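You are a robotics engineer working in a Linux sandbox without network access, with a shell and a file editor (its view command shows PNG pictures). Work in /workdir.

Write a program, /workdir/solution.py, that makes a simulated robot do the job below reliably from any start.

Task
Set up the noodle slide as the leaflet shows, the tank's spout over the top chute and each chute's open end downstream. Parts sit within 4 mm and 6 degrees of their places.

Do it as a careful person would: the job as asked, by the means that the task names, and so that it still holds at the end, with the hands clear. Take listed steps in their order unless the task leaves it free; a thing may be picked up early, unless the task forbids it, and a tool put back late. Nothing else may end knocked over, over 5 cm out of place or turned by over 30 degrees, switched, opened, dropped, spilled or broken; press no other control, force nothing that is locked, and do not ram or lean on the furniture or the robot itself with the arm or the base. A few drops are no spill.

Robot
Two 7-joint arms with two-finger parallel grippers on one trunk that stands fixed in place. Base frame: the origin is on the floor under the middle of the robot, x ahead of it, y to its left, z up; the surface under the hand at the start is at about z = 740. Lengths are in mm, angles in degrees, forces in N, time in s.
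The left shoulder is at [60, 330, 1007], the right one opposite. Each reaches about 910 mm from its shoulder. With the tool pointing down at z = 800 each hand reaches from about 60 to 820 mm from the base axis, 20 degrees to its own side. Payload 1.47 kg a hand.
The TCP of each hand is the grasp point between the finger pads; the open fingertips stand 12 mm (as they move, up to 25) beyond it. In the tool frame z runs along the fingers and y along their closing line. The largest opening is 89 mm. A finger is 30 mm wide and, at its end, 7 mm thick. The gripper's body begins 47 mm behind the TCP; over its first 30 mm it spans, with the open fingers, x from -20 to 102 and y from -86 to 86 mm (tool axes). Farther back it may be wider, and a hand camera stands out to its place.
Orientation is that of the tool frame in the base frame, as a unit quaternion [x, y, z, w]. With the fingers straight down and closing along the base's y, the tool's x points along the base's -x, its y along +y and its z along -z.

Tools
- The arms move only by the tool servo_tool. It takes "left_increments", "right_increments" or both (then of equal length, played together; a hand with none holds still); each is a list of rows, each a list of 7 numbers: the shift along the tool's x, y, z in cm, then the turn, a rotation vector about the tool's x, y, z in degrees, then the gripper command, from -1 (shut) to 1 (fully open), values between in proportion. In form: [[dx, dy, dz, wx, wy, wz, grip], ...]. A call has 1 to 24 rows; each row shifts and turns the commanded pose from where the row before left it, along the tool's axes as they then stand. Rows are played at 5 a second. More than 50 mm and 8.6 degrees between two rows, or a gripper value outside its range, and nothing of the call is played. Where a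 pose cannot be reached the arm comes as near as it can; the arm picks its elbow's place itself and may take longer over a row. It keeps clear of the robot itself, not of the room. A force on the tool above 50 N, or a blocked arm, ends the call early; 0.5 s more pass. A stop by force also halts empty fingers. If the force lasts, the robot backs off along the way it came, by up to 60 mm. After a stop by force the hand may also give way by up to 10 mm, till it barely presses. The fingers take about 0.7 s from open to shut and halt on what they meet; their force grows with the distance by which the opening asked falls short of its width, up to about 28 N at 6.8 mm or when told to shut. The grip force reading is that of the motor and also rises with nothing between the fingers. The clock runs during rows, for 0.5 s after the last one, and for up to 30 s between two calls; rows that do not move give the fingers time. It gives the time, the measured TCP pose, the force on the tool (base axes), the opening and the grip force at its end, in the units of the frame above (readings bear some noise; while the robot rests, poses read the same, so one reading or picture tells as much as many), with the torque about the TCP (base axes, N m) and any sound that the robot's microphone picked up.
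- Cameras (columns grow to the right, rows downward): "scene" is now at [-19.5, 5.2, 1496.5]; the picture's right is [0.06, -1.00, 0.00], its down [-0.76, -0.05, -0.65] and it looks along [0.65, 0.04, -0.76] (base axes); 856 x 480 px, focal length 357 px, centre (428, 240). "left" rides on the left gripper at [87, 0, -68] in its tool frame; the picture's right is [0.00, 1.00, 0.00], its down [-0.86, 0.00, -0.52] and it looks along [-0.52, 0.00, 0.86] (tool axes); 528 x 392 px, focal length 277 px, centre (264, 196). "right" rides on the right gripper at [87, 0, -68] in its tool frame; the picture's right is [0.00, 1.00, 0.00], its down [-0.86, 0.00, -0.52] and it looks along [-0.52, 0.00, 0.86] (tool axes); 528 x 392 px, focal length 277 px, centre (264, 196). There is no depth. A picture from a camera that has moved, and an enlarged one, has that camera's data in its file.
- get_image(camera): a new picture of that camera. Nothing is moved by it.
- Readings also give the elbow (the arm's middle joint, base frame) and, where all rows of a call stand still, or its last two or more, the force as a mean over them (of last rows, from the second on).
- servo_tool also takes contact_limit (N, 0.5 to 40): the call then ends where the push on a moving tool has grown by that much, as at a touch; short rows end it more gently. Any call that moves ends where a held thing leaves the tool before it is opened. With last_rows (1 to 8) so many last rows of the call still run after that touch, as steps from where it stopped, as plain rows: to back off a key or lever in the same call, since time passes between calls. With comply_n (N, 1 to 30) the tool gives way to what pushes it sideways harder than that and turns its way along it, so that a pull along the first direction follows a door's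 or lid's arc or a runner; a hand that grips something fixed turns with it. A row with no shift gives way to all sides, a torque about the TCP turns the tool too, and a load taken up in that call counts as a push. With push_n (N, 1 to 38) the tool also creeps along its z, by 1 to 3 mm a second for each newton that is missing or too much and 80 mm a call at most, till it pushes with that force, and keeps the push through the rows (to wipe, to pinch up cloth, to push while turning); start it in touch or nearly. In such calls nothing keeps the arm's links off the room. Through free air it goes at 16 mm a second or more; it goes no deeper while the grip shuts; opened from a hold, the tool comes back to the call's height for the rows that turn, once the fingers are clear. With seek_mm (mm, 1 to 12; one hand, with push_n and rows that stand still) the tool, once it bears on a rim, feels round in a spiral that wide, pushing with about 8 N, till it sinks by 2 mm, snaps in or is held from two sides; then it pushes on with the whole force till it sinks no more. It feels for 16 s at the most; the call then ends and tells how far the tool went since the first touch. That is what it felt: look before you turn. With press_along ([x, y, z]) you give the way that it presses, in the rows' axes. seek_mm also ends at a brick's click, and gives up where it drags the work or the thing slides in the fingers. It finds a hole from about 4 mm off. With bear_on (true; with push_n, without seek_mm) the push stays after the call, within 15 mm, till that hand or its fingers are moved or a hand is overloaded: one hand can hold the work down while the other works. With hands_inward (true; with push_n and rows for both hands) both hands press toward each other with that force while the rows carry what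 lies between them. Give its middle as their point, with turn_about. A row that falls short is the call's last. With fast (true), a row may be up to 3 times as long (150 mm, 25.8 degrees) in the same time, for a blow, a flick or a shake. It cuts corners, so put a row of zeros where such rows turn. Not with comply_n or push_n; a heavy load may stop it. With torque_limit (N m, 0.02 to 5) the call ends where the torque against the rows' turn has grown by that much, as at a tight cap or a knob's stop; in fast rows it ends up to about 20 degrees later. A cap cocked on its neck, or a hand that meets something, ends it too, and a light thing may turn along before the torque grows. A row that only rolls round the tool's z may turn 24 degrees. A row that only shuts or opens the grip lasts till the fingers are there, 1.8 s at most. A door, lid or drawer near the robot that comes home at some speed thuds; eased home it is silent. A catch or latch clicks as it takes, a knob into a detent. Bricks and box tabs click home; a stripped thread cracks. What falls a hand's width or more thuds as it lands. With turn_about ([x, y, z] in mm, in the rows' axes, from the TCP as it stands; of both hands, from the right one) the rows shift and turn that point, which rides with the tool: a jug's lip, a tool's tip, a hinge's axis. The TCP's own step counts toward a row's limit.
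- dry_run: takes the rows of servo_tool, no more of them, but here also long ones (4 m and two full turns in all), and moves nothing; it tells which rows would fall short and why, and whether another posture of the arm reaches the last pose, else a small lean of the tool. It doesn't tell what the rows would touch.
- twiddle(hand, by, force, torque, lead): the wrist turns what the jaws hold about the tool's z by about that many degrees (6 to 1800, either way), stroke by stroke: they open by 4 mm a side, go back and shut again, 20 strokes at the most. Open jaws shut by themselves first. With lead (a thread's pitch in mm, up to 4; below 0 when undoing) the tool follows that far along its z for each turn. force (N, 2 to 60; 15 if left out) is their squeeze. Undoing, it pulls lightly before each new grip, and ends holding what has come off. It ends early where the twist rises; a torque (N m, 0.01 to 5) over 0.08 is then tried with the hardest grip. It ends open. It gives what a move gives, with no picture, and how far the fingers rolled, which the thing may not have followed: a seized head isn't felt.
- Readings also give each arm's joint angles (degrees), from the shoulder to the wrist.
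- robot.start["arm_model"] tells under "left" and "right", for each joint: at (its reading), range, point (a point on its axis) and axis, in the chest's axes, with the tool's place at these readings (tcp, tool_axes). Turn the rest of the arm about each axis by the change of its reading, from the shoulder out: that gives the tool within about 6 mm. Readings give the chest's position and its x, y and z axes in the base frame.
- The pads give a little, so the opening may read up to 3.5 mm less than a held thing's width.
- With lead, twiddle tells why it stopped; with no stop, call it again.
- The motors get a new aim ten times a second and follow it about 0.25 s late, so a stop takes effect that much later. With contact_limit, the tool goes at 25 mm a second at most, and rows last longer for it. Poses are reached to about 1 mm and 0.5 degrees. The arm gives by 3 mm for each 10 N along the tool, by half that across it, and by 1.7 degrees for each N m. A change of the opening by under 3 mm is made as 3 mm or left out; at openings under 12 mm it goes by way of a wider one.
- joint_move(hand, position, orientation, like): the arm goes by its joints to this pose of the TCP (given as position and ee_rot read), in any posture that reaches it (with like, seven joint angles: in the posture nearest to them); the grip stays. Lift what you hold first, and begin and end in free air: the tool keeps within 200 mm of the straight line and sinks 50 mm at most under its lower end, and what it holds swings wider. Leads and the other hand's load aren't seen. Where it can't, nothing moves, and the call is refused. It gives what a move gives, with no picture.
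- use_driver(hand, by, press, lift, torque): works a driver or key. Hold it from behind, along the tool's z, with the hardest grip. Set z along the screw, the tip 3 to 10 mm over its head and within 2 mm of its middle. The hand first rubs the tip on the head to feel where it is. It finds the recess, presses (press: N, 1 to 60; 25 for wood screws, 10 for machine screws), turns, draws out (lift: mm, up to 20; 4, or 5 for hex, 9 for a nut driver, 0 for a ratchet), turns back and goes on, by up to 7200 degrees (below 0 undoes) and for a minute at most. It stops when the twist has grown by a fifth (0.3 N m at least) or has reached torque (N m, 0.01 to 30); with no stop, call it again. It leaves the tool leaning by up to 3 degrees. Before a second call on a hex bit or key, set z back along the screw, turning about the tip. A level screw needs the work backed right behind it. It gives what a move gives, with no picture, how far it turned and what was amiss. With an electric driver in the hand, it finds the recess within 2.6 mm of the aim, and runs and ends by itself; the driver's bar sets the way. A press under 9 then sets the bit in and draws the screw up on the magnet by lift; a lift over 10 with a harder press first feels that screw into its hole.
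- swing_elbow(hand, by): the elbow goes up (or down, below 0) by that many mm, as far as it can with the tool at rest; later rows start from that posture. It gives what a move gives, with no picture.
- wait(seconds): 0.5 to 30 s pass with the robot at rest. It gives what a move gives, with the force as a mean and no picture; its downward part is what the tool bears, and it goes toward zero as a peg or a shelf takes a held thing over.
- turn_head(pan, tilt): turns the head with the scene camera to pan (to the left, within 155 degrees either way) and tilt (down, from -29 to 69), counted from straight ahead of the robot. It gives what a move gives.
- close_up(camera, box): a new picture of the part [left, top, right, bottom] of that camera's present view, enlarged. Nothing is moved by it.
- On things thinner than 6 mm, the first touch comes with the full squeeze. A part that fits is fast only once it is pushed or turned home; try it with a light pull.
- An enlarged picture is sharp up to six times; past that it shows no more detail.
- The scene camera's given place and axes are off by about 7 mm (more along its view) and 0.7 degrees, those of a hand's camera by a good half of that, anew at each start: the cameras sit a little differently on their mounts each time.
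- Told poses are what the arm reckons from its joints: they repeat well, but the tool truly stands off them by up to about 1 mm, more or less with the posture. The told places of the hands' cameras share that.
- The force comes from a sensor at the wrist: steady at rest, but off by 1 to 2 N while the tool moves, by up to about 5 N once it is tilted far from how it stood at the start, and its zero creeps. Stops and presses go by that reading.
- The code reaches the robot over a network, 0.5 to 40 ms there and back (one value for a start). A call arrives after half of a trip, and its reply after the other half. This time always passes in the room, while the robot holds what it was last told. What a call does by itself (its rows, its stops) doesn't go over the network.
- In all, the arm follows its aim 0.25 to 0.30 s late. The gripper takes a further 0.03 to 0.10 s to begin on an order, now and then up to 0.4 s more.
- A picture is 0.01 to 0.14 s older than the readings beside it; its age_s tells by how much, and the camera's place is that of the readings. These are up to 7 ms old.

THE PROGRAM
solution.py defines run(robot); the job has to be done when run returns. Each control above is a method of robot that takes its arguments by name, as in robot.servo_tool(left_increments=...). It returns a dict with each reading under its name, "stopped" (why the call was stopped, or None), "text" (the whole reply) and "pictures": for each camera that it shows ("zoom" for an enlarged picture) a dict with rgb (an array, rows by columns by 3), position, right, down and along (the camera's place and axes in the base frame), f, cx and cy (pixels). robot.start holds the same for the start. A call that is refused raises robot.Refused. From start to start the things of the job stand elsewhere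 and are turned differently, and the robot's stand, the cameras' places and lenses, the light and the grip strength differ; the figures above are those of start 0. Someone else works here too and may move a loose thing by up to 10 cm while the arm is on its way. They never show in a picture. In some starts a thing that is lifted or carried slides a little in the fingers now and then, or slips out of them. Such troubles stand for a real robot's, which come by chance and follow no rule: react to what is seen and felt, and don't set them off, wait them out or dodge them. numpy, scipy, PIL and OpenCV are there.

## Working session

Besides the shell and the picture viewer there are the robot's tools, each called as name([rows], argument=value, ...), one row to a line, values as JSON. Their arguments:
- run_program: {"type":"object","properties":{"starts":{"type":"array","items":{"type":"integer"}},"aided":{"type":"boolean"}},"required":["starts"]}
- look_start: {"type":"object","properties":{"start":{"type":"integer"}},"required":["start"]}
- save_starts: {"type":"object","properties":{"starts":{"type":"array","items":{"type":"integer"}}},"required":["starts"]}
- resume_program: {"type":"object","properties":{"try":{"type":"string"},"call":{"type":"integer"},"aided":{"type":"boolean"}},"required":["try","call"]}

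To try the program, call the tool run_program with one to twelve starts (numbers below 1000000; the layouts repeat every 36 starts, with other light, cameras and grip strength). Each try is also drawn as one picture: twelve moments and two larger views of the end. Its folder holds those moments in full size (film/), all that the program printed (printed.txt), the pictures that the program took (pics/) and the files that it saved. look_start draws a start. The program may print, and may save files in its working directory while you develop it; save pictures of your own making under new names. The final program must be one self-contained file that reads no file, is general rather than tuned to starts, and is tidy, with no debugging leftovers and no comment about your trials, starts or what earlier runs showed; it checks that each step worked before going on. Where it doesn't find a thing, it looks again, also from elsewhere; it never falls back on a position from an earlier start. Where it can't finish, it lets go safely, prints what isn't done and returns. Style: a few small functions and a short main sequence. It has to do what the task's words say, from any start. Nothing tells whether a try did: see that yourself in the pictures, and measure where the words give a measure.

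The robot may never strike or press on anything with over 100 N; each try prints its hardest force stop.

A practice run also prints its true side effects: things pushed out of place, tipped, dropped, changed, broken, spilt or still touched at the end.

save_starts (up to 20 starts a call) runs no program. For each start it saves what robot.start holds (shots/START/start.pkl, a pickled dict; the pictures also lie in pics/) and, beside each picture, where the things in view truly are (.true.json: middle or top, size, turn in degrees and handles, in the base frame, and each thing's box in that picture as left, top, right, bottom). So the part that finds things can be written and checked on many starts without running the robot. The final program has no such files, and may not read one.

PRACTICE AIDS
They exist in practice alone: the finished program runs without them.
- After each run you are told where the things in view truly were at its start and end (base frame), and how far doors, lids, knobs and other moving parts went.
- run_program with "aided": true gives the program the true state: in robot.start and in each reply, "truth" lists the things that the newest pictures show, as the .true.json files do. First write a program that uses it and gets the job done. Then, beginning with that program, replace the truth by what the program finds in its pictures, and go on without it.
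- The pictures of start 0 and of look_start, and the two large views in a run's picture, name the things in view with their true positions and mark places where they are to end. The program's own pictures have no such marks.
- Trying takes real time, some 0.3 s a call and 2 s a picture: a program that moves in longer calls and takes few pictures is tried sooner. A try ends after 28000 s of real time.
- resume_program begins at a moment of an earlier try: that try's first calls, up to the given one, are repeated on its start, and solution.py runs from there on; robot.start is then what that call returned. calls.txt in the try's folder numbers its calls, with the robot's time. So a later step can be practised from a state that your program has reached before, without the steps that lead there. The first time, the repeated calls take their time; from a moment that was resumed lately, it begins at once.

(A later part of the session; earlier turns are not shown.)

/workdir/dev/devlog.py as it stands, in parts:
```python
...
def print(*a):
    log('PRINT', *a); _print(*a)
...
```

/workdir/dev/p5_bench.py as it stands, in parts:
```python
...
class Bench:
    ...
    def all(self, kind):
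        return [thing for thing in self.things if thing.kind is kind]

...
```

```bash
cd /workdir && head -5 runs/034_start118/calls.txt && grep -n -i "stop\|left the" runs/034_start118/calls.txt | head -20; ls runs/034_start118/pics | grep -c png; ls runs/034_start118/pics | grep png | tail -150 | tr '\n' ' '; cat dev/sheet.py
```

```text
1 1.2 s servo_tool
2 5.1 s joint_move
3 6.3 s servo_tool
4 9.8 s joint_move
5 10.9 s turn_head
274
457_left.png 460_left.png 464_left.png 465_zoom.png 470_left.png 471_zoom.png 477_left.png 478_zoom.png 484_left.png 485_zoom.png 494_right.png 497_right.png 501_right.png 502_zoom.png 507_right.png 508_zoom.png 514_right.png 515_zoom.png 525_right.png 526_zoom.png 534_left.png 538_left.png 542_left.png 543_zoom.png 548_left.png 549_zoom.png 555_left.png 556_zoom.png 565_left.png 566_zoom.png 573_left.png 576_left.png 580_left.png 581_zoom.png 586_left.png 587_zoom.png 593_left.png 594_zoom.png 603_left.png 604_zoom.png 611_left.png 614_left.png 618_left.png 619_zoom.png 624_left.png 625_zoom.png 631_left.png 632_zoom.png 641_left.png 642_zoom.png 649_left.png 652_left.png 656_left.png 657_zoom.png 663_left.png 666_zoom.png 667_zoom.png 668_zoom.png 669_zoom.png 670_zoom.png 671_zoom.png 676_right.png 679_right.png 685_left.png 691_right.png 697_left.png 701_left.png 708_right.png 717_left.png 720_left.png 724_left.png 725_zoom.png 730_left.png 731_zoom.png 735_left.png 736_zoom.png 746_zoom.png 747_zoom.png 748_zoom.png 749_zoom.png 750_zoom.png 751_zoom.png 756_right.png 760_right.png 766_left.png 772_right.png 778_left.png 781_left.png 789_right.png 796_left.png 800_left.png 804_left.png 805_zoom.png 809_left.png 810_zoom.png 815_left.png 816_zoom.png 827_zoom.png 828_zoom.png 829_zoom.png 830_zoom.png 831_zoom.png 832_zoom.png 837_left.png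 840_left.png 845_left.png 846_zoom.png 851_left.png 852_zoom.png 858_left.png 859_zoom.png 868_left.png 869_zoom.png 874_left.png 877_left.png 881_left.png 882_zoom.png 887_left.png 888_zoom.png 894_left.png 895_zoom.png 905_left.png 906_zoom.png 911_left.png 914_left.png 918_left.png 919_zoom.png 926_left.png 931_zoom.png 932_zoom.png 933_zoom.png 934_zoom.png 935_zoom.png 936_zoom.png 942_left.png 945_left.png 949_left.png 950_zoom.png 956_left.png 957_zoom.png 963_left.png 964_zoom.png 973_left.png 974_zoom.png 978_zoom.png 979_zoom.png 980_zoom.png 981_zoom.png 982_zoom.png 983_zoom.png import sys,glob,os,cv2,numpy as np
run,a,b=sys.argv[1],int(sys.argv[2]),int(sys.argv[3])
cols=int(sys.argv[4]) if len(sys.argv)>4 else 6
only=sys.argv[5] if len(sys.argv)>5 else ''
fs=sorted(glob.glob(f'/workdir/runs/{run}/pics/*.png'),key=lambda f:int(os.path.basename(f).split('_')[0]))
fs=[f for f in fs if a<=int(os.path.basename(f).split('_')[0])<=b and only in os.path.basename(f)]
w=1800//cols;h=int(w*.68)
ims=[]
for f in fs:
    im=cv2.resize(cv2.imread(f),(w,h),interpolation=cv2.INTER_AREA)
    cv2.putText(im,os.path.basename(f)[:-4],(4,16),0,.55,(0,255,255),2);ims.append(im)
while len(ims)%cols: ims.append(np.zeros_like(ims[0]))
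cv2.imwrite('/workdir/pics/m.png',np.vstack([np.hstack(ims[i:i+cols]) for i in range(0,len(ims),cols)]))
print(len(fs))
```

```bash
cd /workdir && python3 - <<'E'
import glob,os,cv2,numpy as np
for run in ['034_start118']:
    fs=sorted(glob.glob(f'runs/{run}/pics/*.png'),key=lambda f:int(os.path.basename(f).split('_')[0]))
    # picture by a hand just before each survey (6 zooms in a row)
    n=[os.path.basename(f) for f in fs]
    idx=[i for i in range(1,len(n)-6) if all('zoom' in x for x in n[i:i+6]) and 'zoom' not in n[i-1]]
    print(run,[n[i-1] for i in idx])
ims=[]
for run in ['034_start118','034_start127']:
    fs=sorted(glob.glob(f'runs/{run}/pics/*.png'),key=lambda f:int(os.path.basename(f).split('_')[0]))
    n=[os.path.basename(f) for f in fs]
    idx=[i for i in range(4,len(n)-6) if all('zoom' in x for x in n[i:i+6]) and 'zoom' not in n[i-1] and 'zoom' not in n[i+6]]
    print(run,[n[i-1] for i in idx])
    for i in idx:
        if int(n[i].split('_')[0])<60: continue
        row=[]
        for j in (i-4,i-3,i-2,i-1):
            im=cv2.resize(cv2.imread(fs[j]),(400,270),interpolation=cv2.INTER_AREA); cv2.putText(im,run[-3:]+' '+n[j],(4,16),0,.55,(0,255,255),2); row.append(im)
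        ims.append(np.hstack(row))
cv2.imwrite('pics/m.png',np.vstack(ims))
E
```

```text
034_start118 ['041_right.png', '138_left.png', '441_left.png', '663_left.png', '735_left.png', '815_left.png', '926_left.png', '973_left.png']
034_start118 ['041_right.png', '138_left.png', '441_left.png', '663_left.png', '926_left.png']
034_start127 ['041_right.png', '622_left.png', '693_left.png']
```

View /workdir/pics/m.png

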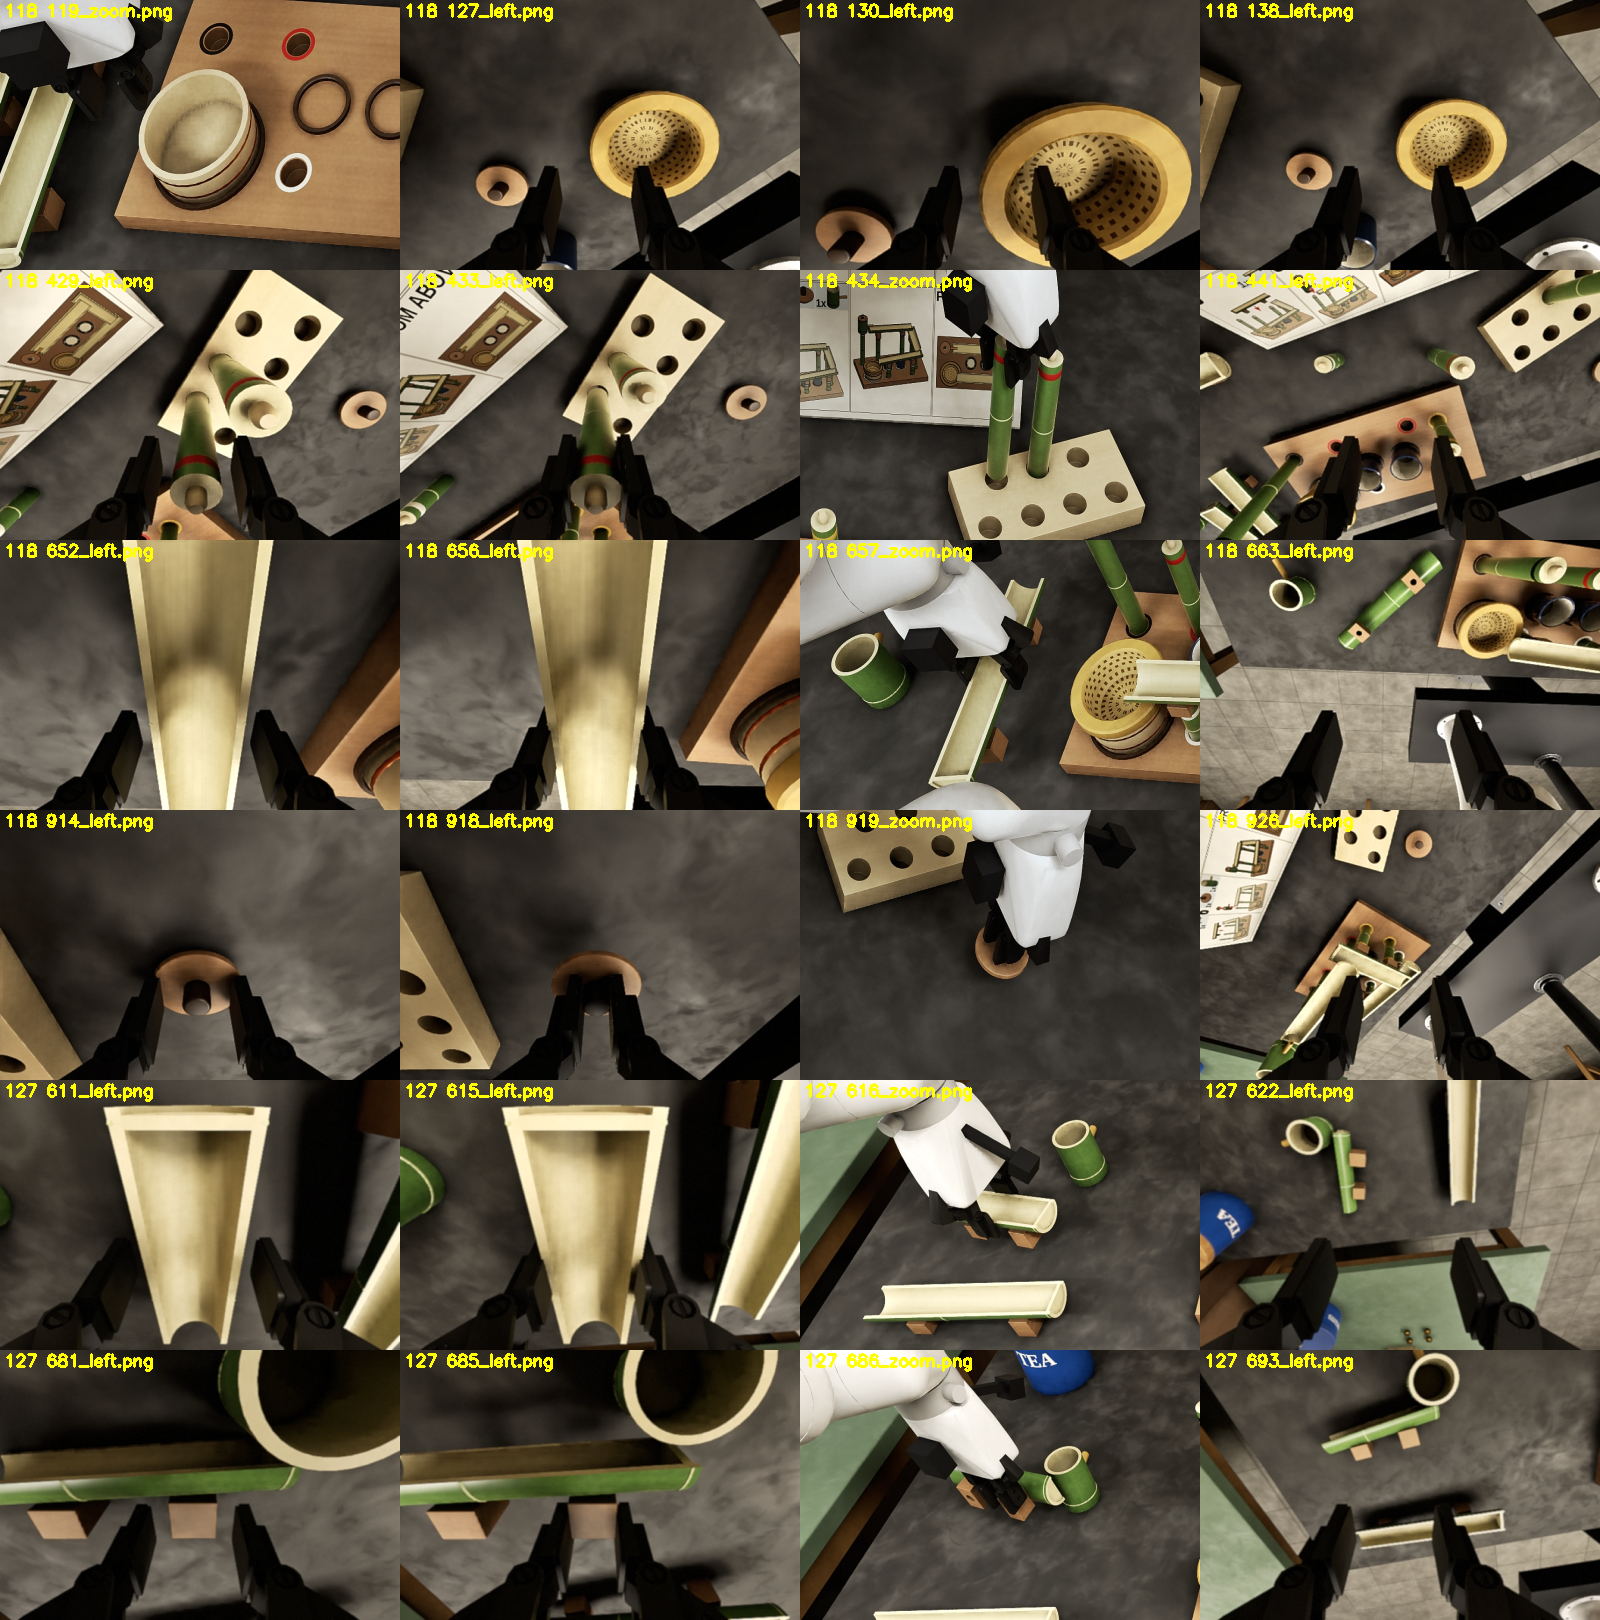

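run_program(starts=[146,147,149,150,152,153,155,156,158,161,162,165])

```text
start 146: the program ran to its end; ended at 808 s after 664 calls; force stops 0; side effects: none; picture: runs/035_start146/film.png
truly, at the start (base frame, mm): noodle slide board middle [577.0, 47.0, 754.0], turned -91.0 degrees; short bamboo post middle [410.0, 61.0, 784.0], turned 153.0 degrees; short bamboo post middle [460.0, -508.0, 784.0], turned 64.0 degrees; medium bamboo post middle [701.0, -347.0, 812.0], turned -87.0 degrees; medium bamboo post middle [703.0, -397.0, 812.0], turned -87.0 degrees; long bamboo post middle [749.0, -270.0, 834.0], turned -87.0 degrees; long bamboo post middle [751.0, -320.0, 834.0], turned -87.0 degrees; longest bamboo post middle [754.0, -369.0, 855.0], turned -87.0 degrees; long bamboo chute middle [561.0, 283.0, 766.0], turned -178.0 degrees; short bamboo chute middle [570.0, 571.0, 765.0], turned -140.0 degrees; long bamboo chute middle [496.0, 403.0, 766.0], turned -170.0 degrees; catch pail middle [538.0, -233.0, 762.0], turned -83.0 degrees; woven strainer middle [580.0, -408.0, 760.0], turned -91.0 degrees; dipping cup middle [401.0, -161.0, 765.0], turned 77.0 degrees; dipping cup middle [410.0, -329.0, 765.0], turned 42.0 degrees; bamboo water tank middle [682.0, 435.0, 775.0], turned 91.0 degrees
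truly, at the end (base frame, mm): noodle slide board middle [577.0, 47.0, 754.0], turned -91.0 degrees; short bamboo post middle [516.0, 77.0, 790.0], turned 137.0 degrees; short bamboo post middle [515.0, -62.0, 790.0], turned 124.0 degrees; medium bamboo post middle [559.0, -88.0, 812.0], turned -88.0 degrees; medium bamboo post middle [629.0, -89.0, 812.0], turned -133.0 degrees; long bamboo post middle [640.0, 107.0, 834.0], turned 3.0 degrees; long bamboo post middle [639.0, -33.0, 834.0], turned 2.0 degrees; longest bamboo post middle [641.0, 197.0, 855.0], turned -28.0 degrees; long bamboo chute middle [639.0, 36.0, 938.0], turned -91.0 degrees; short bamboo chute middle [594.0, -88.0, 894.0], turned 179.0 degrees; long bamboo chute middle [515.0, 7.0, 850.0], turned 89.0 degrees; catch pail middle [531.0, 165.0, 786.0], turned -23.0 degrees; woven strainer middle [531.0, 167.0, 803.0], turned -61.0 degrees; dipping cup middle [579.0, -8.0, 789.0], turned 106.0 degrees; dipping cup middle [580.0, 66.0, 789.0], turned 117.0 degrees; bamboo water tank middle [641.0, 178.0, 989.0], turned -90.0 degrees
The noodle slide is set up.

start 147: the program ran to its end; ended at 853 s after 683 calls; force stops 0; side effects: none; picture: runs/035_start147/film.png
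truly, at the start (base frame, mm): noodle slide board middle [529.0, 124.0, 754.0], turned -91.0 degrees; short bamboo post middle [429.0, -379.0, 784.0], turned -155.0 degrees; short bamboo post middle [379.0, -12.0, 784.0], turned 159.0 degrees; medium bamboo post middle [642.0, -254.0, 812.0], turned -82.0 degrees; medium bamboo post middle [649.0, -304.0, 812.0], turned -82.0 degrees; long bamboo post middle [684.0, -173.0, 834.0], turned -82.0 degrees; long bamboo post middle [690.0, -222.0, 834.0], turned -82.0 degrees; longest bamboo post middle [697.0, -272.0, 855.0], turned -82.0 degrees; long bamboo chute middle [511.0, 398.0, 766.0], turned -174.0 degrees; short bamboo chute middle [411.0, 640.0, 765.0], turned 42.0 degrees; long bamboo chute middle [498.0, 486.0, 766.0], turned 180.0 degrees; catch pail middle [526.0, -145.0, 762.0], turned -94.0 degrees; woven strainer middle [473.0, -282.0, 760.0], turned 12.0 degrees; dipping cup middle [363.0, -107.0, 765.0], turned 120.0 degrees; dipping cup middle [350.0, -234.0, 765.0], turned 86.0 degrees; bamboo water tank middle [659.0, 575.0, 775.0], turned -48.0 degrees
truly, at the end (base frame, mm): noodle slide board middle [529.0, 124.0, 754.0], turned -91.0 degrees; short bamboo post middle [466.0, 15.0, 790.0], turned -110.0 degrees; short bamboo post middle [467.0, 154.0, 790.0], turned -111.0 degrees; medium bamboo post middle [511.0, -11.0, 812.0], turned -83.0 degrees; medium bamboo post middle [581.0, -12.0, 812.0], turned -143.0 degrees; long bamboo post middle [593.0, 183.0, 834.0], turned -53.0 degrees; long bamboo post middle [590.0, 43.0, 834.0], turned -128.0 degrees; longest bamboo post middle [593.0, 273.0, 855.0], turned 7.0 degrees; long bamboo chute middle [467.0, 84.0, 850.0], turned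 89.0 degrees; short bamboo chute middle [546.0, -12.0, 894.0], turned 180.0 degrees; long bamboo chute middle [591.0, 113.0, 938.0], turned -91.0 degrees; catch pail middle [483.0, 242.0, 786.0], turned -49.0 degrees; woven strainer middle [483.0, 242.0, 803.0], turned 55.0 degrees; dipping cup middle [531.0, 69.0, 789.0], turned 150.0 degrees; dipping cup middle [532.0, 143.0, 789.0], turned 145.0 degrees; bamboo water tank middle [593.0, 255.0, 989.0], turned -91.0 degrees
The noodle slide is set up.

start 149: the program ran to its end; ended at 816 s after 640 calls; force stops 0; side effects: none; picture: runs/035_start149/film.png
truly, at the start (base frame, mm): noodle slide board middle [560.0, 146.0, 754.0], turned -96.0 degrees; short bamboo post middle [573.0, -357.0, 784.0], turned 174.0 degrees; short bamboo post middle [650.0, -370.0, 784.0], turned 78.0 degrees; medium bamboo post middle [634.0, -197.0, 812.0], turned -91.0 degrees; medium bamboo post middle [633.0, -247.0, 812.0], turned -91.0 degrees; long bamboo post middle [687.0, -123.0, 834.0], turned -91.0 degrees; long bamboo post middle [686.0, -173.0, 834.0], turned -91.0 degrees; longest bamboo post middle [685.0, -223.0, 855.0], turned -91.0 degrees; long bamboo chute middle [514.0, 402.0, 766.0], turned -172.0 degrees; short bamboo chute middle [347.0, 435.0, 765.0], turned 92.0 degrees; long bamboo chute middle [702.0, 533.0, 766.0], turned 169.0 degrees; catch pail middle [507.0, -178.0, 762.0], turned -83.0 degrees; woven strainer middle [482.0, -357.0, 760.0], turned 98.0 degrees; dipping cup middle [366.0, 76.0, 765.0], turned -81.0 degrees; dipping cup middle [370.0, -74.0, 765.0], turned -39.0 degrees; bamboo water tank middle [457.0, 521.0, 775.0], turned 170.0 degrees
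truly, at the end (base frame, mm): noodle slide board middle [560.0, 146.0, 754.0], turned -96.0 degrees; short bamboo post middle [486.0, 42.0, 790.0], turned -148.0 degrees; short bamboo post middle [501.0, 182.0, 790.0], turned 148.0 degrees; medium bamboo post middle [528.0, 13.0, 812.0], turned -67.0 degrees; medium bamboo post middle [598.0, 6.0, 812.0], turned -142.0 degrees; long bamboo post middle [613.0, 60.0, 834.0], turned -112.0 degrees; long bamboo post middle [629.0, 198.0, 834.0], turned 23.0 degrees; longest bamboo post middle [638.0, 288.0, 855.0], turned -38.0 degrees; long bamboo chute middle [493.0, 112.0, 850.0], turned 84.0 degrees; short bamboo chute middle [563.0, 10.0, 894.0], turned 174.0 degrees; long bamboo chute middle [620.0, 128.0, 938.0], turned -96.0 degrees; catch pail middle [526.0, 268.0, 786.0], turned -74.0 degrees; woven strainer middle [526.0, 268.0, 803.0], turned -162.0 degrees; dipping cup middle [565.0, 163.0, 789.0], turned -57.0 degrees; dipping cup middle [557.0, 90.0, 789.0], turned -30.0 degrees; bamboo water tank middle [636.0, 271.0, 989.0], turned -97.0 degrees
The noodle slide is set up.

start 150: the program ran to its end; ended at 820 s after 639 calls; force stops 0; side effects: none; picture: runs/035_start150/film.png
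truly, at the start (base frame, mm): noodle slide board middle [520.0, 40.0, 754.0], turned -90.0 degrees; short bamboo post middle [765.0, -337.0, 784.0], turned 41.0 degrees; short bamboo post middle [599.0, -481.0, 784.0], turned -167.0 degrees; medium bamboo post middle [609.0, -314.0, 812.0], turned -86.0 degrees; medium bamboo post middle [612.0, -364.0, 812.0], turned -86.0 degrees; long bamboo post middle [656.0, -236.0, 834.0], turned -86.0 degrees; long bamboo post middle [659.0, -285.0, 834.0], turned -86.0 degrees; longest bamboo post middle [663.0, -335.0, 855.0], turned -86.0 degrees; long bamboo chute middle [541.0, 280.0, 766.0], turned 173.0 degrees; short bamboo chute middle [461.0, 500.0, 765.0], turned -36.0 degrees; long bamboo chute middle [488.0, 364.0, 766.0], turned -179.0 degrees; catch pail middle [455.0, -235.0, 762.0], turned -79.0 degrees; woven strainer middle [478.0, -400.0, 760.0], turned -70.0 degrees; dipping cup middle [419.0, -524.0, 765.0], turned -97.0 degrees; dipping cup middle [351.0, -11.0, 765.0], turned 142.0 degrees; bamboo water tank middle [665.0, 512.0, 775.0], turned -105.0 degrees
truly, at the end (base frame, mm): noodle slide board middle [520.0, 40.0, 754.0], turned -90.0 degrees; short bamboo post middle [458.0, 70.0, 790.0], turned 161.0 degrees; short bamboo post middle [457.0, -71.0, 790.0], turned -121.0 degrees; medium bamboo post middle [503.0, -96.0, 812.0], turned -56.0 degrees; medium bamboo post middle [573.0, -95.0, 812.0], turned 4.0 degrees; long bamboo post middle [582.0, -41.0, 834.0], turned -116.0 degrees; long bamboo post middle [582.0, 100.0, 834.0], turned -41.0 degrees; longest bamboo post middle [582.0, 190.0, 855.0], turned -41.0 degrees; long bamboo chute middle [457.0, 0.0, 850.0], turned 90.0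 degrees; short bamboo chute middle [538.0, -95.0, 894.0], turned 180.0 degrees; long bamboo chute middle [582.0, 30.0, 938.0], turned -90.0 degrees; catch pail middle [472.0, 157.0, 786.0], turned -63.0 degrees; woven strainer middle [471.0, 158.0, 803.0], turned -27.0 degrees; dipping cup middle [523.0, 58.0, 789.0], turned 8.0 degrees; dipping cup middle [523.0, -16.0, 789.0], turned 157.0 degrees; bamboo water tank middle [581.0, 172.0, 989.0], turned -91.0 degrees
The noodle slide is set up.

start 152: the program ran to its end; ended at 770 s after 621 calls; force stops 0; side effects: none; picture: runs/035_start152/film.png
truly, at the start (base frame, mm): noodle slide board middle [463.0, 30.0, 754.0], turned -91.0 degrees; short bamboo post middle [493.0, -238.0, 784.0], turned -45.0 degrees; short bamboo post middle [666.0, -116.0, 784.0], turned 84.0 degrees; medium bamboo post middle [544.0, -315.0, 812.0], turned -90.0 degrees; medium bamboo post middle [544.0, -365.0, 812.0], turned -90.0 degrees; long bamboo post middle [596.0, -240.0, 834.0], turned -90.0 degrees; long bamboo post middle [596.0, -290.0, 834.0], turned -90.0 degrees; longest bamboo post middle [596.0, -340.0, 855.0], turned -90.0 degrees; long bamboo chute middle [492.0, 297.0, 766.0], turned 177.0 degrees; short bamboo chute middle [414.0, 548.0, 765.0], turned 41.0 degrees; long bamboo chute middle [412.0, 394.0, 766.0], turned -171.0 degrees; catch pail middle [766.0, -292.0, 762.0], turned -101.0 degrees; woven strainer middle [407.0, -382.0, 760.0], turned 66.0 degrees; dipping cup middle [289.0, -58.0, 765.0], turned 139.0 degrees; dipping cup middle [276.0, -334.0, 765.0], turned 91.0 degrees; bamboo water tank middle [602.0, 472.0, 775.0], turned -179.0 degrees
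truly, at the end (base frame, mm): noodle slide board middle [463.0, 30.0, 754.0], turned -91.0 degrees; short bamboo post middle [398.0, -79.0, 790.0], turned -32.0 degrees; short bamboo post middle [402.0, 61.0, 790.0], turned 153.0 degrees; medium bamboo post middle [442.0, -105.0, 812.0], turned -61.0 degrees; medium bamboo post middle [513.0, -106.0, 812.0], turned -2.0 degrees; long bamboo post middle [527.0, 89.0, 834.0], turned -106.0 degrees; long bamboo post middle [523.0, -52.0, 834.0], turned -61.0 degrees; longest bamboo post middle [529.0, 178.0, 855.0], turned -47.0 degrees; long bamboo chute middle [401.0, -9.0, 850.0], turned 88.0 degrees; short bamboo chute middle [478.0, -105.0, 894.0], turned 179.0 degrees; long bamboo chute middle [525.0, 19.0, 938.0], turned -91.0 degrees; catch pail middle [418.0, 149.0, 786.0], turned -101.0 degrees; woven strainer middle [418.0, 148.0, 803.0], turned 125.0 degrees; dipping cup middle [467.0, 49.0, 789.0], turned -167.0 degrees; dipping cup middle [464.0, -26.0, 789.0], turned 150.0 degrees; bamboo water tank middle [528.0, 161.0, 989.0], turned -92.0 degrees
the cup is not where it was
The noodle slide is set up.

start 153: the program ran to its end; ended at 1035 s after 805 calls; force stops 0; side effects: none; picture: runs/035_start153/film.png
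truly, at the start (base frame, mm): noodle slide board middle [666.0, 135.0, 754.0], turned -90.0 degrees; short bamboo post middle [831.0, -179.0, 784.0], turned 2.0 degrees; short bamboo post middle [814.0, -99.0, 784.0], turned 173.0 degrees; medium bamboo post middle [684.0, -216.0, 812.0], turned -90.0 degrees; medium bamboo post middle [684.0, -266.0, 812.0], turned -90.0 degrees; long bamboo post middle [737.0, -141.0, 834.0], turned -90.0 degrees; long bamboo post middle [737.0, -191.0, 834.0], turned -90.0 degrees; longest bamboo post middle [736.0, -241.0, 855.0], turned -90.0 degrees; long bamboo chute middle [650.0, 402.0, 766.0], turned -2.0 degrees; short bamboo chute middle [485.0, 626.0, 765.0], turned 170.0 degrees; long bamboo chute middle [574.0, 486.0, 766.0], turned 178.0 degrees; catch pail middle [582.0, -154.0, 762.0], turned -87.0 degrees; woven strainer middle [712.0, -411.0, 760.0], turned 133.0 degrees; dipping cup middle [472.0, -85.0, 765.0], turned 109.0 degrees; dipping cup middle [525.0, -256.0, 765.0], turned 82.0 degrees; bamboo water tank middle [639.0, 594.0, 775.0], turned 7.0 degrees
truly, at the end (base frame, mm): noodle slide board middle [666.0, 135.0, 754.0], turned -90.0 degrees; short bamboo post middle [603.0, 165.0, 790.0], turned 62.0 degrees; short bamboo post middle [603.0, 25.0, 790.0], turned 158.0 degrees; medium bamboo post middle [647.0, 0.0, 812.0], turned -136.0 degrees; long bamboo post middle [728.0, 54.0, 834.0], turned -121.0 degrees; long bamboo post middle [727.0, 195.0, 834.0], turned -46.0 degrees; longest bamboo post middle [728.0, 285.0, 855.0], turned -15.0 degrees; long bamboo chute middle [728.0, 124.0, 938.0], turned -90.0 degrees; short bamboo chute middle [683.0, -1.0, 894.0], turned 179.0 degrees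; long bamboo chute middle [603.0, 96.0, 850.0], turned 90.0 degrees; catch pail middle [619.0, 253.0, 786.0], turned -117.0 degrees; woven strainer middle [620.0, 253.0, 803.0], turned -178.0 degrees; dipping cup middle [668.0, 153.0, 789.0], turned 141.0 degrees; dipping cup middle [668.0, 80.0, 789.0], turned 160.0 degrees; bamboo water tank middle [728.0, 268.0, 989.0], turned -91.0 degrees; tank lid middle [727.0, 285.0, 1031.0], turned -15.0 degrees
the strainer cannot be set down as it is held
the cup is not where it was
The noodle slide is set up.

start 155: the program ran to its end; ended at 735 s after 603 calls; force stops 0; side effects: none; picture: runs/035_start155/film.png
truly, at the start (base frame, mm): noodle slide board middle [593.0, -6.0, 754.0], turned -82.0 degrees; short bamboo post middle [401.0, -350.0, 784.0], turned 177.0 degrees; short bamboo post middle [408.0, -133.0, 784.0], turned -6.0 degrees; medium bamboo post middle [707.0, -370.0, 812.0], turned -113.0 degrees; medium bamboo post middle [688.0, -417.0, 812.0], turned -113.0 degrees; long bamboo post middle [784.0, -322.0, 834.0], turned -113.0 degrees; long bamboo post middle [765.0, -368.0, 834.0], turned -113.0 degrees; longest bamboo post middle [745.0, -414.0, 855.0], turned -113.0 degrees; long bamboo chute middle [568.0, 249.0, 766.0], turned -177.0 degrees; short bamboo chute middle [547.0, 475.0, 765.0], turned -130.0 degrees; long bamboo chute middle [560.0, 323.0, 766.0], turned 180.0 degrees; catch pail middle [537.0, -295.0, 762.0], turned -113.0 degrees; woven strainer middle [580.0, -440.0, 760.0], turned -175.0 degrees; dipping cup middle [414.0, -269.0, 765.0], turned -24.0 degrees; dipping cup middle [437.0, -412.0, 765.0], turned -75.0 degrees; bamboo water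 tank middle [756.0, 474.0, 775.0], turned -78.0 degrees
truly, at the end (base frame, mm): noodle slide board middle [593.0, -6.0, 754.0], turned -82.0 degrees; short bamboo post middle [528.0, 15.0, 790.0], turned 125.0 degrees; short bamboo post middle [546.0, -123.0, 790.0], turned -13.0 degrees; medium bamboo post middle [594.0, -143.0, 812.0], turned -76.0 degrees; medium bamboo post middle [664.0, -134.0, 812.0], turned -150.0 degrees; long bamboo post middle [666.0, -78.0, 834.0], turned -90.0 degrees; long bamboo post middle [647.0, 61.0, 834.0], turned -130.0 degrees; longest bamboo post middle [634.0, 150.0, 855.0], turned -83.0 degrees; long bamboo chute middle [656.0, -9.0, 938.0], turned -83.0 degrees; short bamboo chute middle [629.0, -138.0, 894.0], turned -172.0 degrees; long bamboo chute middle [536.0, -54.0, 850.0], turned 97.0 degrees; catch pail middle [530.0, 105.0, 786.0], turned -72.0 degrees; woven strainer middle [530.0, 106.0, 803.0], turned -138.0 degrees; dipping cup middle [603.0, -61.0, 789.0], turned 14.0 degrees; dipping cup middle [593.0, 12.0, 789.0], turned 7.0 degrees; bamboo water tank middle [636.0, 133.0, 989.0], turned -82.0 degrees
The noodle slide is set up.

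start 156: the program ran to its end; ended at 840 s after 694 calls; force stops 0; side effects: none; picture: runs/035_start156/film.png
truly, at the start (base frame, mm): noodle slide board middle [563.0, 59.0, 754.0], turned 4.0 degrees; short bamboo post middle [669.0, -149.0, 784.0], turned 97.0 degrees; short bamboo post middle [578.0, -132.0, 784.0], turned 21.0 degrees; medium bamboo post middle [722.0, -313.0, 812.0], turned -94.0 degrees; medium bamboo post middle [719.0, -363.0, 812.0], turned -94.0 degrees; long bamboo post middle [779.0, -241.0, 834.0], turned -94.0 degrees; long bamboo post middle [775.0, -291.0, 834.0], turned -94.0 degrees; longest bamboo post middle [772.0, -341.0, 855.0], turned -94.0 degrees; long bamboo chute middle [560.0, 295.0, 766.0], turned 180.0 degrees; short bamboo chute middle [588.0, 569.0, 765.0], turned -23.0 degrees; long bamboo chute middle [551.0, 394.0, 766.0], turned 172.0 degrees; catch pail middle [559.0, -261.0, 762.0], turned -93.0 degrees; woven strainer middle [559.0, -409.0, 760.0], turned 93.0 degrees; dipping cup middle [463.0, -129.0, 765.0], turned -20.0 degrees; dipping cup middle [418.0, -244.0, 765.0], turned -174.0 degrees; bamboo water tank middle [665.0, 229.0, 775.0], turned 178.0 degrees
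truly, at the end (base frame, mm): noodle slide board middle [563.0, 60.0, 754.0], turned 4.0 degrees; short bamboo post middle [538.0, -5.0, 790.0], turned 40.0 degrees; medium bamboo post middle [699.0, 53.0, 812.0], turned -59.0 degrees; medium bamboo post middle [694.0, 123.0, 812.0], turned -119.0 degrees; long bamboo post middle [638.0, 128.0, 834.0], turned -64.0 degrees; long bamboo post middle [498.0, 117.0, 834.0], turned -105.0 degrees; longest bamboo post middle [408.0, 110.0, 855.0], turned -50.0 degrees; long bamboo chute middle [609.0, 1.0, 850.0], turned -176.0 degrees; short bamboo chute middle [696.0, 87.0, 894.0], turned -86.0 degrees; long bamboo chute middle [569.0, 122.0, 938.0], turned 4.0 degrees; catch pail middle [448.0, 3.0, 786.0], turned -58.0 degrees; woven strainer middle [449.0, 4.0, 803.0], turned 143.0 degrees; dipping cup middle [620.0, 66.0, 789.0], turned -16.0 degrees; dipping cup middle [546.0, 60.0, 789.0], turned -156.0 degrees; bamboo water tank middle [425.0, 112.0, 989.0], turned 5.0 degrees; tank lid middle [408.0, 111.0, 1031.0], turned 162.0 degrees
stopped in row 5 (right hand): the held thing left the tool; the commanded pose is now the measured one
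The noodle slide is set up.

start 158: the program ran to its end; ended at 794 s after 651 calls; force stops 0; side effects: none; picture: runs/035_start158/film.png
truly, at the start (base frame, mm): noodle slide board middle [530.0, 59.0, 754.0], turned -93.0 degrees; short bamboo post middle [712.0, -87.0, 784.0], turned 137.0 degrees; short bamboo post middle [414.0, -340.0, 784.0], turned 129.0 degrees; medium bamboo post middle [650.0, -301.0, 812.0], turned -95.0 degrees; medium bamboo post middle [646.0, -351.0, 812.0], turned -95.0 degrees; long bamboo post middle [708.0, -231.0, 834.0], turned -95.0 degrees; long bamboo post middle [704.0, -281.0, 834.0], turned -95.0 degrees; longest bamboo post middle [700.0, -330.0, 855.0], turned -95.0 degrees; long bamboo chute middle [560.0, 295.0, 766.0], turned 180.0 degrees; short bamboo chute middle [548.0, 542.0, 765.0], turned -67.0 degrees; long bamboo chute middle [505.0, 381.0, 766.0], turned 179.0 degrees; catch pail middle [536.0, -252.0, 762.0], turned -89.0 degrees; woven strainer middle [522.0, -422.0, 760.0], turned -84.0 degrees; dipping cup middle [425.0, -196.0, 765.0], turned -101.0 degrees; dipping cup middle [706.0, -468.0, 765.0], turned -153.0 degrees; bamboo water tank middle [785.0, 466.0, 775.0], turned -136.0 degrees
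truly, at the end (base frame, mm): noodle slide board middle [530.0, 59.0, 754.0], turned -93.0 degrees; short bamboo post middle [470.0, 93.0, 790.0], turned -121.0 degrees; short bamboo post middle [462.0, -46.0, 790.0], turned 171.0 degrees; medium bamboo post middle [505.0, -74.0, 812.0], turned -68.0 degrees; medium bamboo post middle [575.0, -79.0, 812.0], turned -8.0 degrees; long bamboo post middle [596.0, 115.0, 834.0], turned -113.0 degrees; long bamboo post middle [587.0, -24.0, 834.0], turned -69.0 degrees; longest bamboo post middle [601.0, 206.0, 855.0], turned -53.0 degrees; long bamboo chute middle [591.0, 45.0, 938.0], turned -93.0 degrees; short bamboo chute middle [540.0, -76.0, 894.0], turned 176.0 degrees; long bamboo chute middle [465.0, 24.0, 850.0], turned 86.0 degrees; catch pail middle [490.0, 182.0, 786.0], turned -49.0 degrees; woven strainer middle [490.0, 182.0, 803.0], turned -12.0 degrees; dipping cup middle [530.0, 4.0, 789.0], turned -60.0 degrees; dipping cup middle [535.0, 79.0, 789.0], turned -80.0 degrees; bamboo water tank middle [599.0, 188.0, 989.0], turned -93.0 degrees
The noodle slide is set up.

start 161: the program ran to its end; ended at 916 s after 705 calls; force stops 0; side effects: none; picture: runs/035_start161/film.png
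truly, at the start (base frame, mm): noodle slide board middle [614.0, 160.0, 754.0], turned -91.0 degrees; short bamboo post middle [758.0, 3.0, 784.0], turned -96.0 degrees; short bamboo post middle [478.0, -224.0, 784.0], turned -75.0 degrees; medium bamboo post middle [658.0, -196.0, 812.0], turned -77.0 degrees; medium bamboo post middle [669.0, -245.0, 812.0], turned -77.0 degrees; long bamboo post middle [691.0, -111.0, 834.0], turned -77.0 degrees; long bamboo post middle [703.0, -160.0, 834.0], turned -77.0 degrees; longest bamboo post middle [714.0, -208.0, 855.0], turned -77.0 degrees; long bamboo chute middle [792.0, 468.0, 766.0], turned -1.0 degrees; short bamboo chute middle [499.0, 464.0, 765.0], turned 121.0 degrees; long bamboo chute middle [672.0, 646.0, 766.0], turned -28.0 degrees; catch pail middle [465.0, -122.0, 762.0], turned 83.0 degrees; woven strainer middle [554.0, -392.0, 760.0], turned -20.0 degrees; dipping cup middle [420.0, -291.0, 765.0], turned 180.0 degrees; dipping cup middle [449.0, 69.0, 765.0], turned 167.0 degrees; bamboo water tank middle [458.0, 641.0, 775.0], turned 161.0 degrees
truly, at the end (base frame, mm): noodle slide board middle [614.0, 160.0, 754.0], turned -91.0 degrees; short bamboo post middle [552.0, 191.0, 790.0], turned -51.0 degrees; short bamboo post middle [550.0, 51.0, 790.0], turned -46.0 degrees; medium bamboo post middle [595.0, 26.0, 812.0], turned -77.0 degrees; long bamboo post middle [678.0, 218.0, 834.0], turned -48.0 degrees; long bamboo post middle [675.0, 79.0, 834.0], turned 12.0 degrees; longest bamboo post middle [678.0, 308.0, 855.0], turned -34.0 degrees; long bamboo chute middle [676.0, 148.0, 938.0], turned -91.0 degrees; short bamboo chute middle [631.0, 24.0, 894.0], turned 179.0 degrees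; long bamboo chute middle [551.0, 121.0, 850.0], turned 89.0 degrees; catch pail middle [569.0, 278.0, 786.0], turned 130.0 degrees; woven strainer middle [571.0, 279.0, 803.0], turned 102.0 degrees; dipping cup middle [616.0, 105.0, 789.0], turned -121.0 degrees; dipping cup middle [618.0, 178.0, 789.0], turned -179.0 degrees; bamboo water tank middle [678.0, 291.0, 989.0], turned -93.0 degrees; tank lid middle [679.0, 309.0, 1031.0], turned -102.0 degrees
the pail is not where it was
The noodle slide is set up.

start 162: the program ran to its end; ended at 850 s after 660 calls; force stops 0; side effects: none; picture: runs/035_start162/film.png
truly, at the start (base frame, mm): noodle slide board middle [595.0, 154.0, 754.0], turned 87.0 degrees; short bamboo post middle [760.0, -196.0, 784.0], turned 95.0 degrees; short bamboo post middle [722.0, -148.0, 784.0], turned -58.0 degrees; medium bamboo post middle [587.0, -190.0, 812.0], turned -87.0 degrees; medium bamboo post middle [589.0, -240.0, 812.0], turned -87.0 degrees; long bamboo post middle [635.0, -112.0, 834.0], turned -87.0 degrees; long bamboo post middle [637.0, -162.0, 834.0], turned -87.0 degrees; longest bamboo post middle [640.0, -212.0, 855.0], turned -87.0 degrees; long bamboo chute middle [531.0, 407.0, 766.0], turned -179.0 degrees; short bamboo chute middle [438.0, 623.0, 765.0], turned -98.0 degrees; long bamboo chute middle [558.0, 580.0, 766.0], turned 96.0 degrees; catch pail middle [473.0, -145.0, 762.0], turned -88.0 degrees; woven strainer middle [471.0, -288.0, 760.0], turned -92.0 degrees; dipping cup middle [365.0, -33.0, 765.0], turned 161.0 degrees; dipping cup middle [396.0, 70.0, 765.0], turned -160.0 degrees; bamboo water tank middle [684.0, 570.0, 775.0], turned -119.0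 degrees
truly, at the end (base frame, mm): noodle slide board middle [595.0, 154.0, 754.0], turned 87.0 degrees; short bamboo post middle [664.0, 261.0, 790.0], turned 146.0 degrees; short bamboo post middle [655.0, 121.0, 790.0], turned -32.0 degrees; medium bamboo post middle [620.0, 288.0, 812.0], turned -37.0 degrees; medium bamboo post middle [550.0, 292.0, 812.0], turned -99.0 degrees; long bamboo post middle [529.0, 98.0, 834.0], turned -105.0 degrees; long bamboo post middle [537.0, 238.0, 834.0], turned -54.0 degrees; longest bamboo post middle [523.0, 9.0, 855.0], turned -60.0 degrees; long bamboo chute middle [533.0, 168.0, 938.0], turned 86.0 degrees; short bamboo chute middle [585.0, 291.0, 894.0], turned -4.0 degrees; long bamboo chute middle [659.0, 191.0, 850.0], turned -94.0 degrees; catch pail middle [636.0, 34.0, 786.0], turned -61.0 degrees; woven strainer middle [638.0, 34.0, 803.0], turned -66.0 degrees; dipping cup middle [597.0, 210.0, 789.0], turned 142.0 degrees; dipping cup middle [593.0, 136.0, 789.0], turned -132.0 degrees; bamboo water tank middle [524.0, 26.0, 989.0], turned 87.0 degrees
the tank is not where it was
The noodle slide is set up.

start 165: the program ran to its end; ended at 902 s after 683 calls; force stops 0; side effects: none; picture: runs/035_start165/film.png
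truly, at the start (base frame, mm): noodle slide board middle [590.0, 81.0, 754.0], turned -89.0 degrees; short bamboo post middle [407.0, 105.0, 784.0], turned -122.0 degrees; short bamboo post middle [738.0, -389.0, 784.0], turned 100.0 degrees; medium bamboo post middle [686.0, -265.0, 812.0], turned -90.0 degrees; medium bamboo post middle [686.0, -315.0, 812.0], turned -90.0 degrees; long bamboo post middle [737.0, -190.0, 834.0], turned -90.0 degrees; long bamboo post middle [738.0, -240.0, 834.0], turned -90.0 degrees; longest bamboo post middle [738.0, -290.0, 855.0], turned -90.0 degrees; long bamboo chute middle [548.0, 337.0, 766.0], turned -170.0 degrees; short bamboo chute middle [567.0, 585.0, 765.0], turned 91.0 degrees; long bamboo chute middle [551.0, 429.0, 766.0], turned -176.0 degrees; catch pail middle [530.0, -194.0, 762.0], turned -82.0 degrees; woven strainer middle [566.0, -346.0, 760.0], turned -82.0 degrees; dipping cup middle [417.0, -94.0, 765.0], turned 42.0 degrees; dipping cup middle [402.0, -194.0, 765.0], turned 2.0 degrees; bamboo water tank middle [677.0, 571.0, 775.0], turned -161.0 degrees
truly, at the end (base frame, mm): noodle slide board middle [590.0, 81.0, 754.0], turned -89.0 degrees; short bamboo post middle [531.0, -30.0, 790.0], turned -136.0 degrees; short bamboo post middle [527.0, 109.0, 790.0], turned 41.0 degrees; medium bamboo post middle [576.0, -55.0, 812.0], turned -73.0 degrees; long bamboo post middle [654.0, 2.0, 834.0], turned -118.0 degrees; long bamboo post middle [651.0, 143.0, 834.0], turned 17.0 degrees; longest bamboo post middle [648.0, 232.0, 855.0], turned -76.0 degrees; long bamboo chute middle [652.0, 72.0, 938.0], turned -89.0 degrees; short bamboo chute middle [611.0, -54.0, 894.0], turned -178.0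 degrees; long bamboo chute middle [529.0, 39.0, 850.0], turned 91.0 degrees; catch pail middle [540.0, 197.0, 786.0], turned -96.0 degrees; woven strainer middle [541.0, 197.0, 803.0], turned -22.0 degrees; dipping cup middle [593.0, 99.0, 789.0], turned 37.0 degrees; dipping cup middle [595.0, 26.0, 789.0], turned 47.0 degrees; bamboo water tank middle [648.0, 214.0, 989.0], turned -89.0 degrees; tank lid middle [649.0, 232.0, 1031.0], turned -31.0 degrees
the cup is not where it was
the longest post is not where it was
The noodle slide is set up.
```

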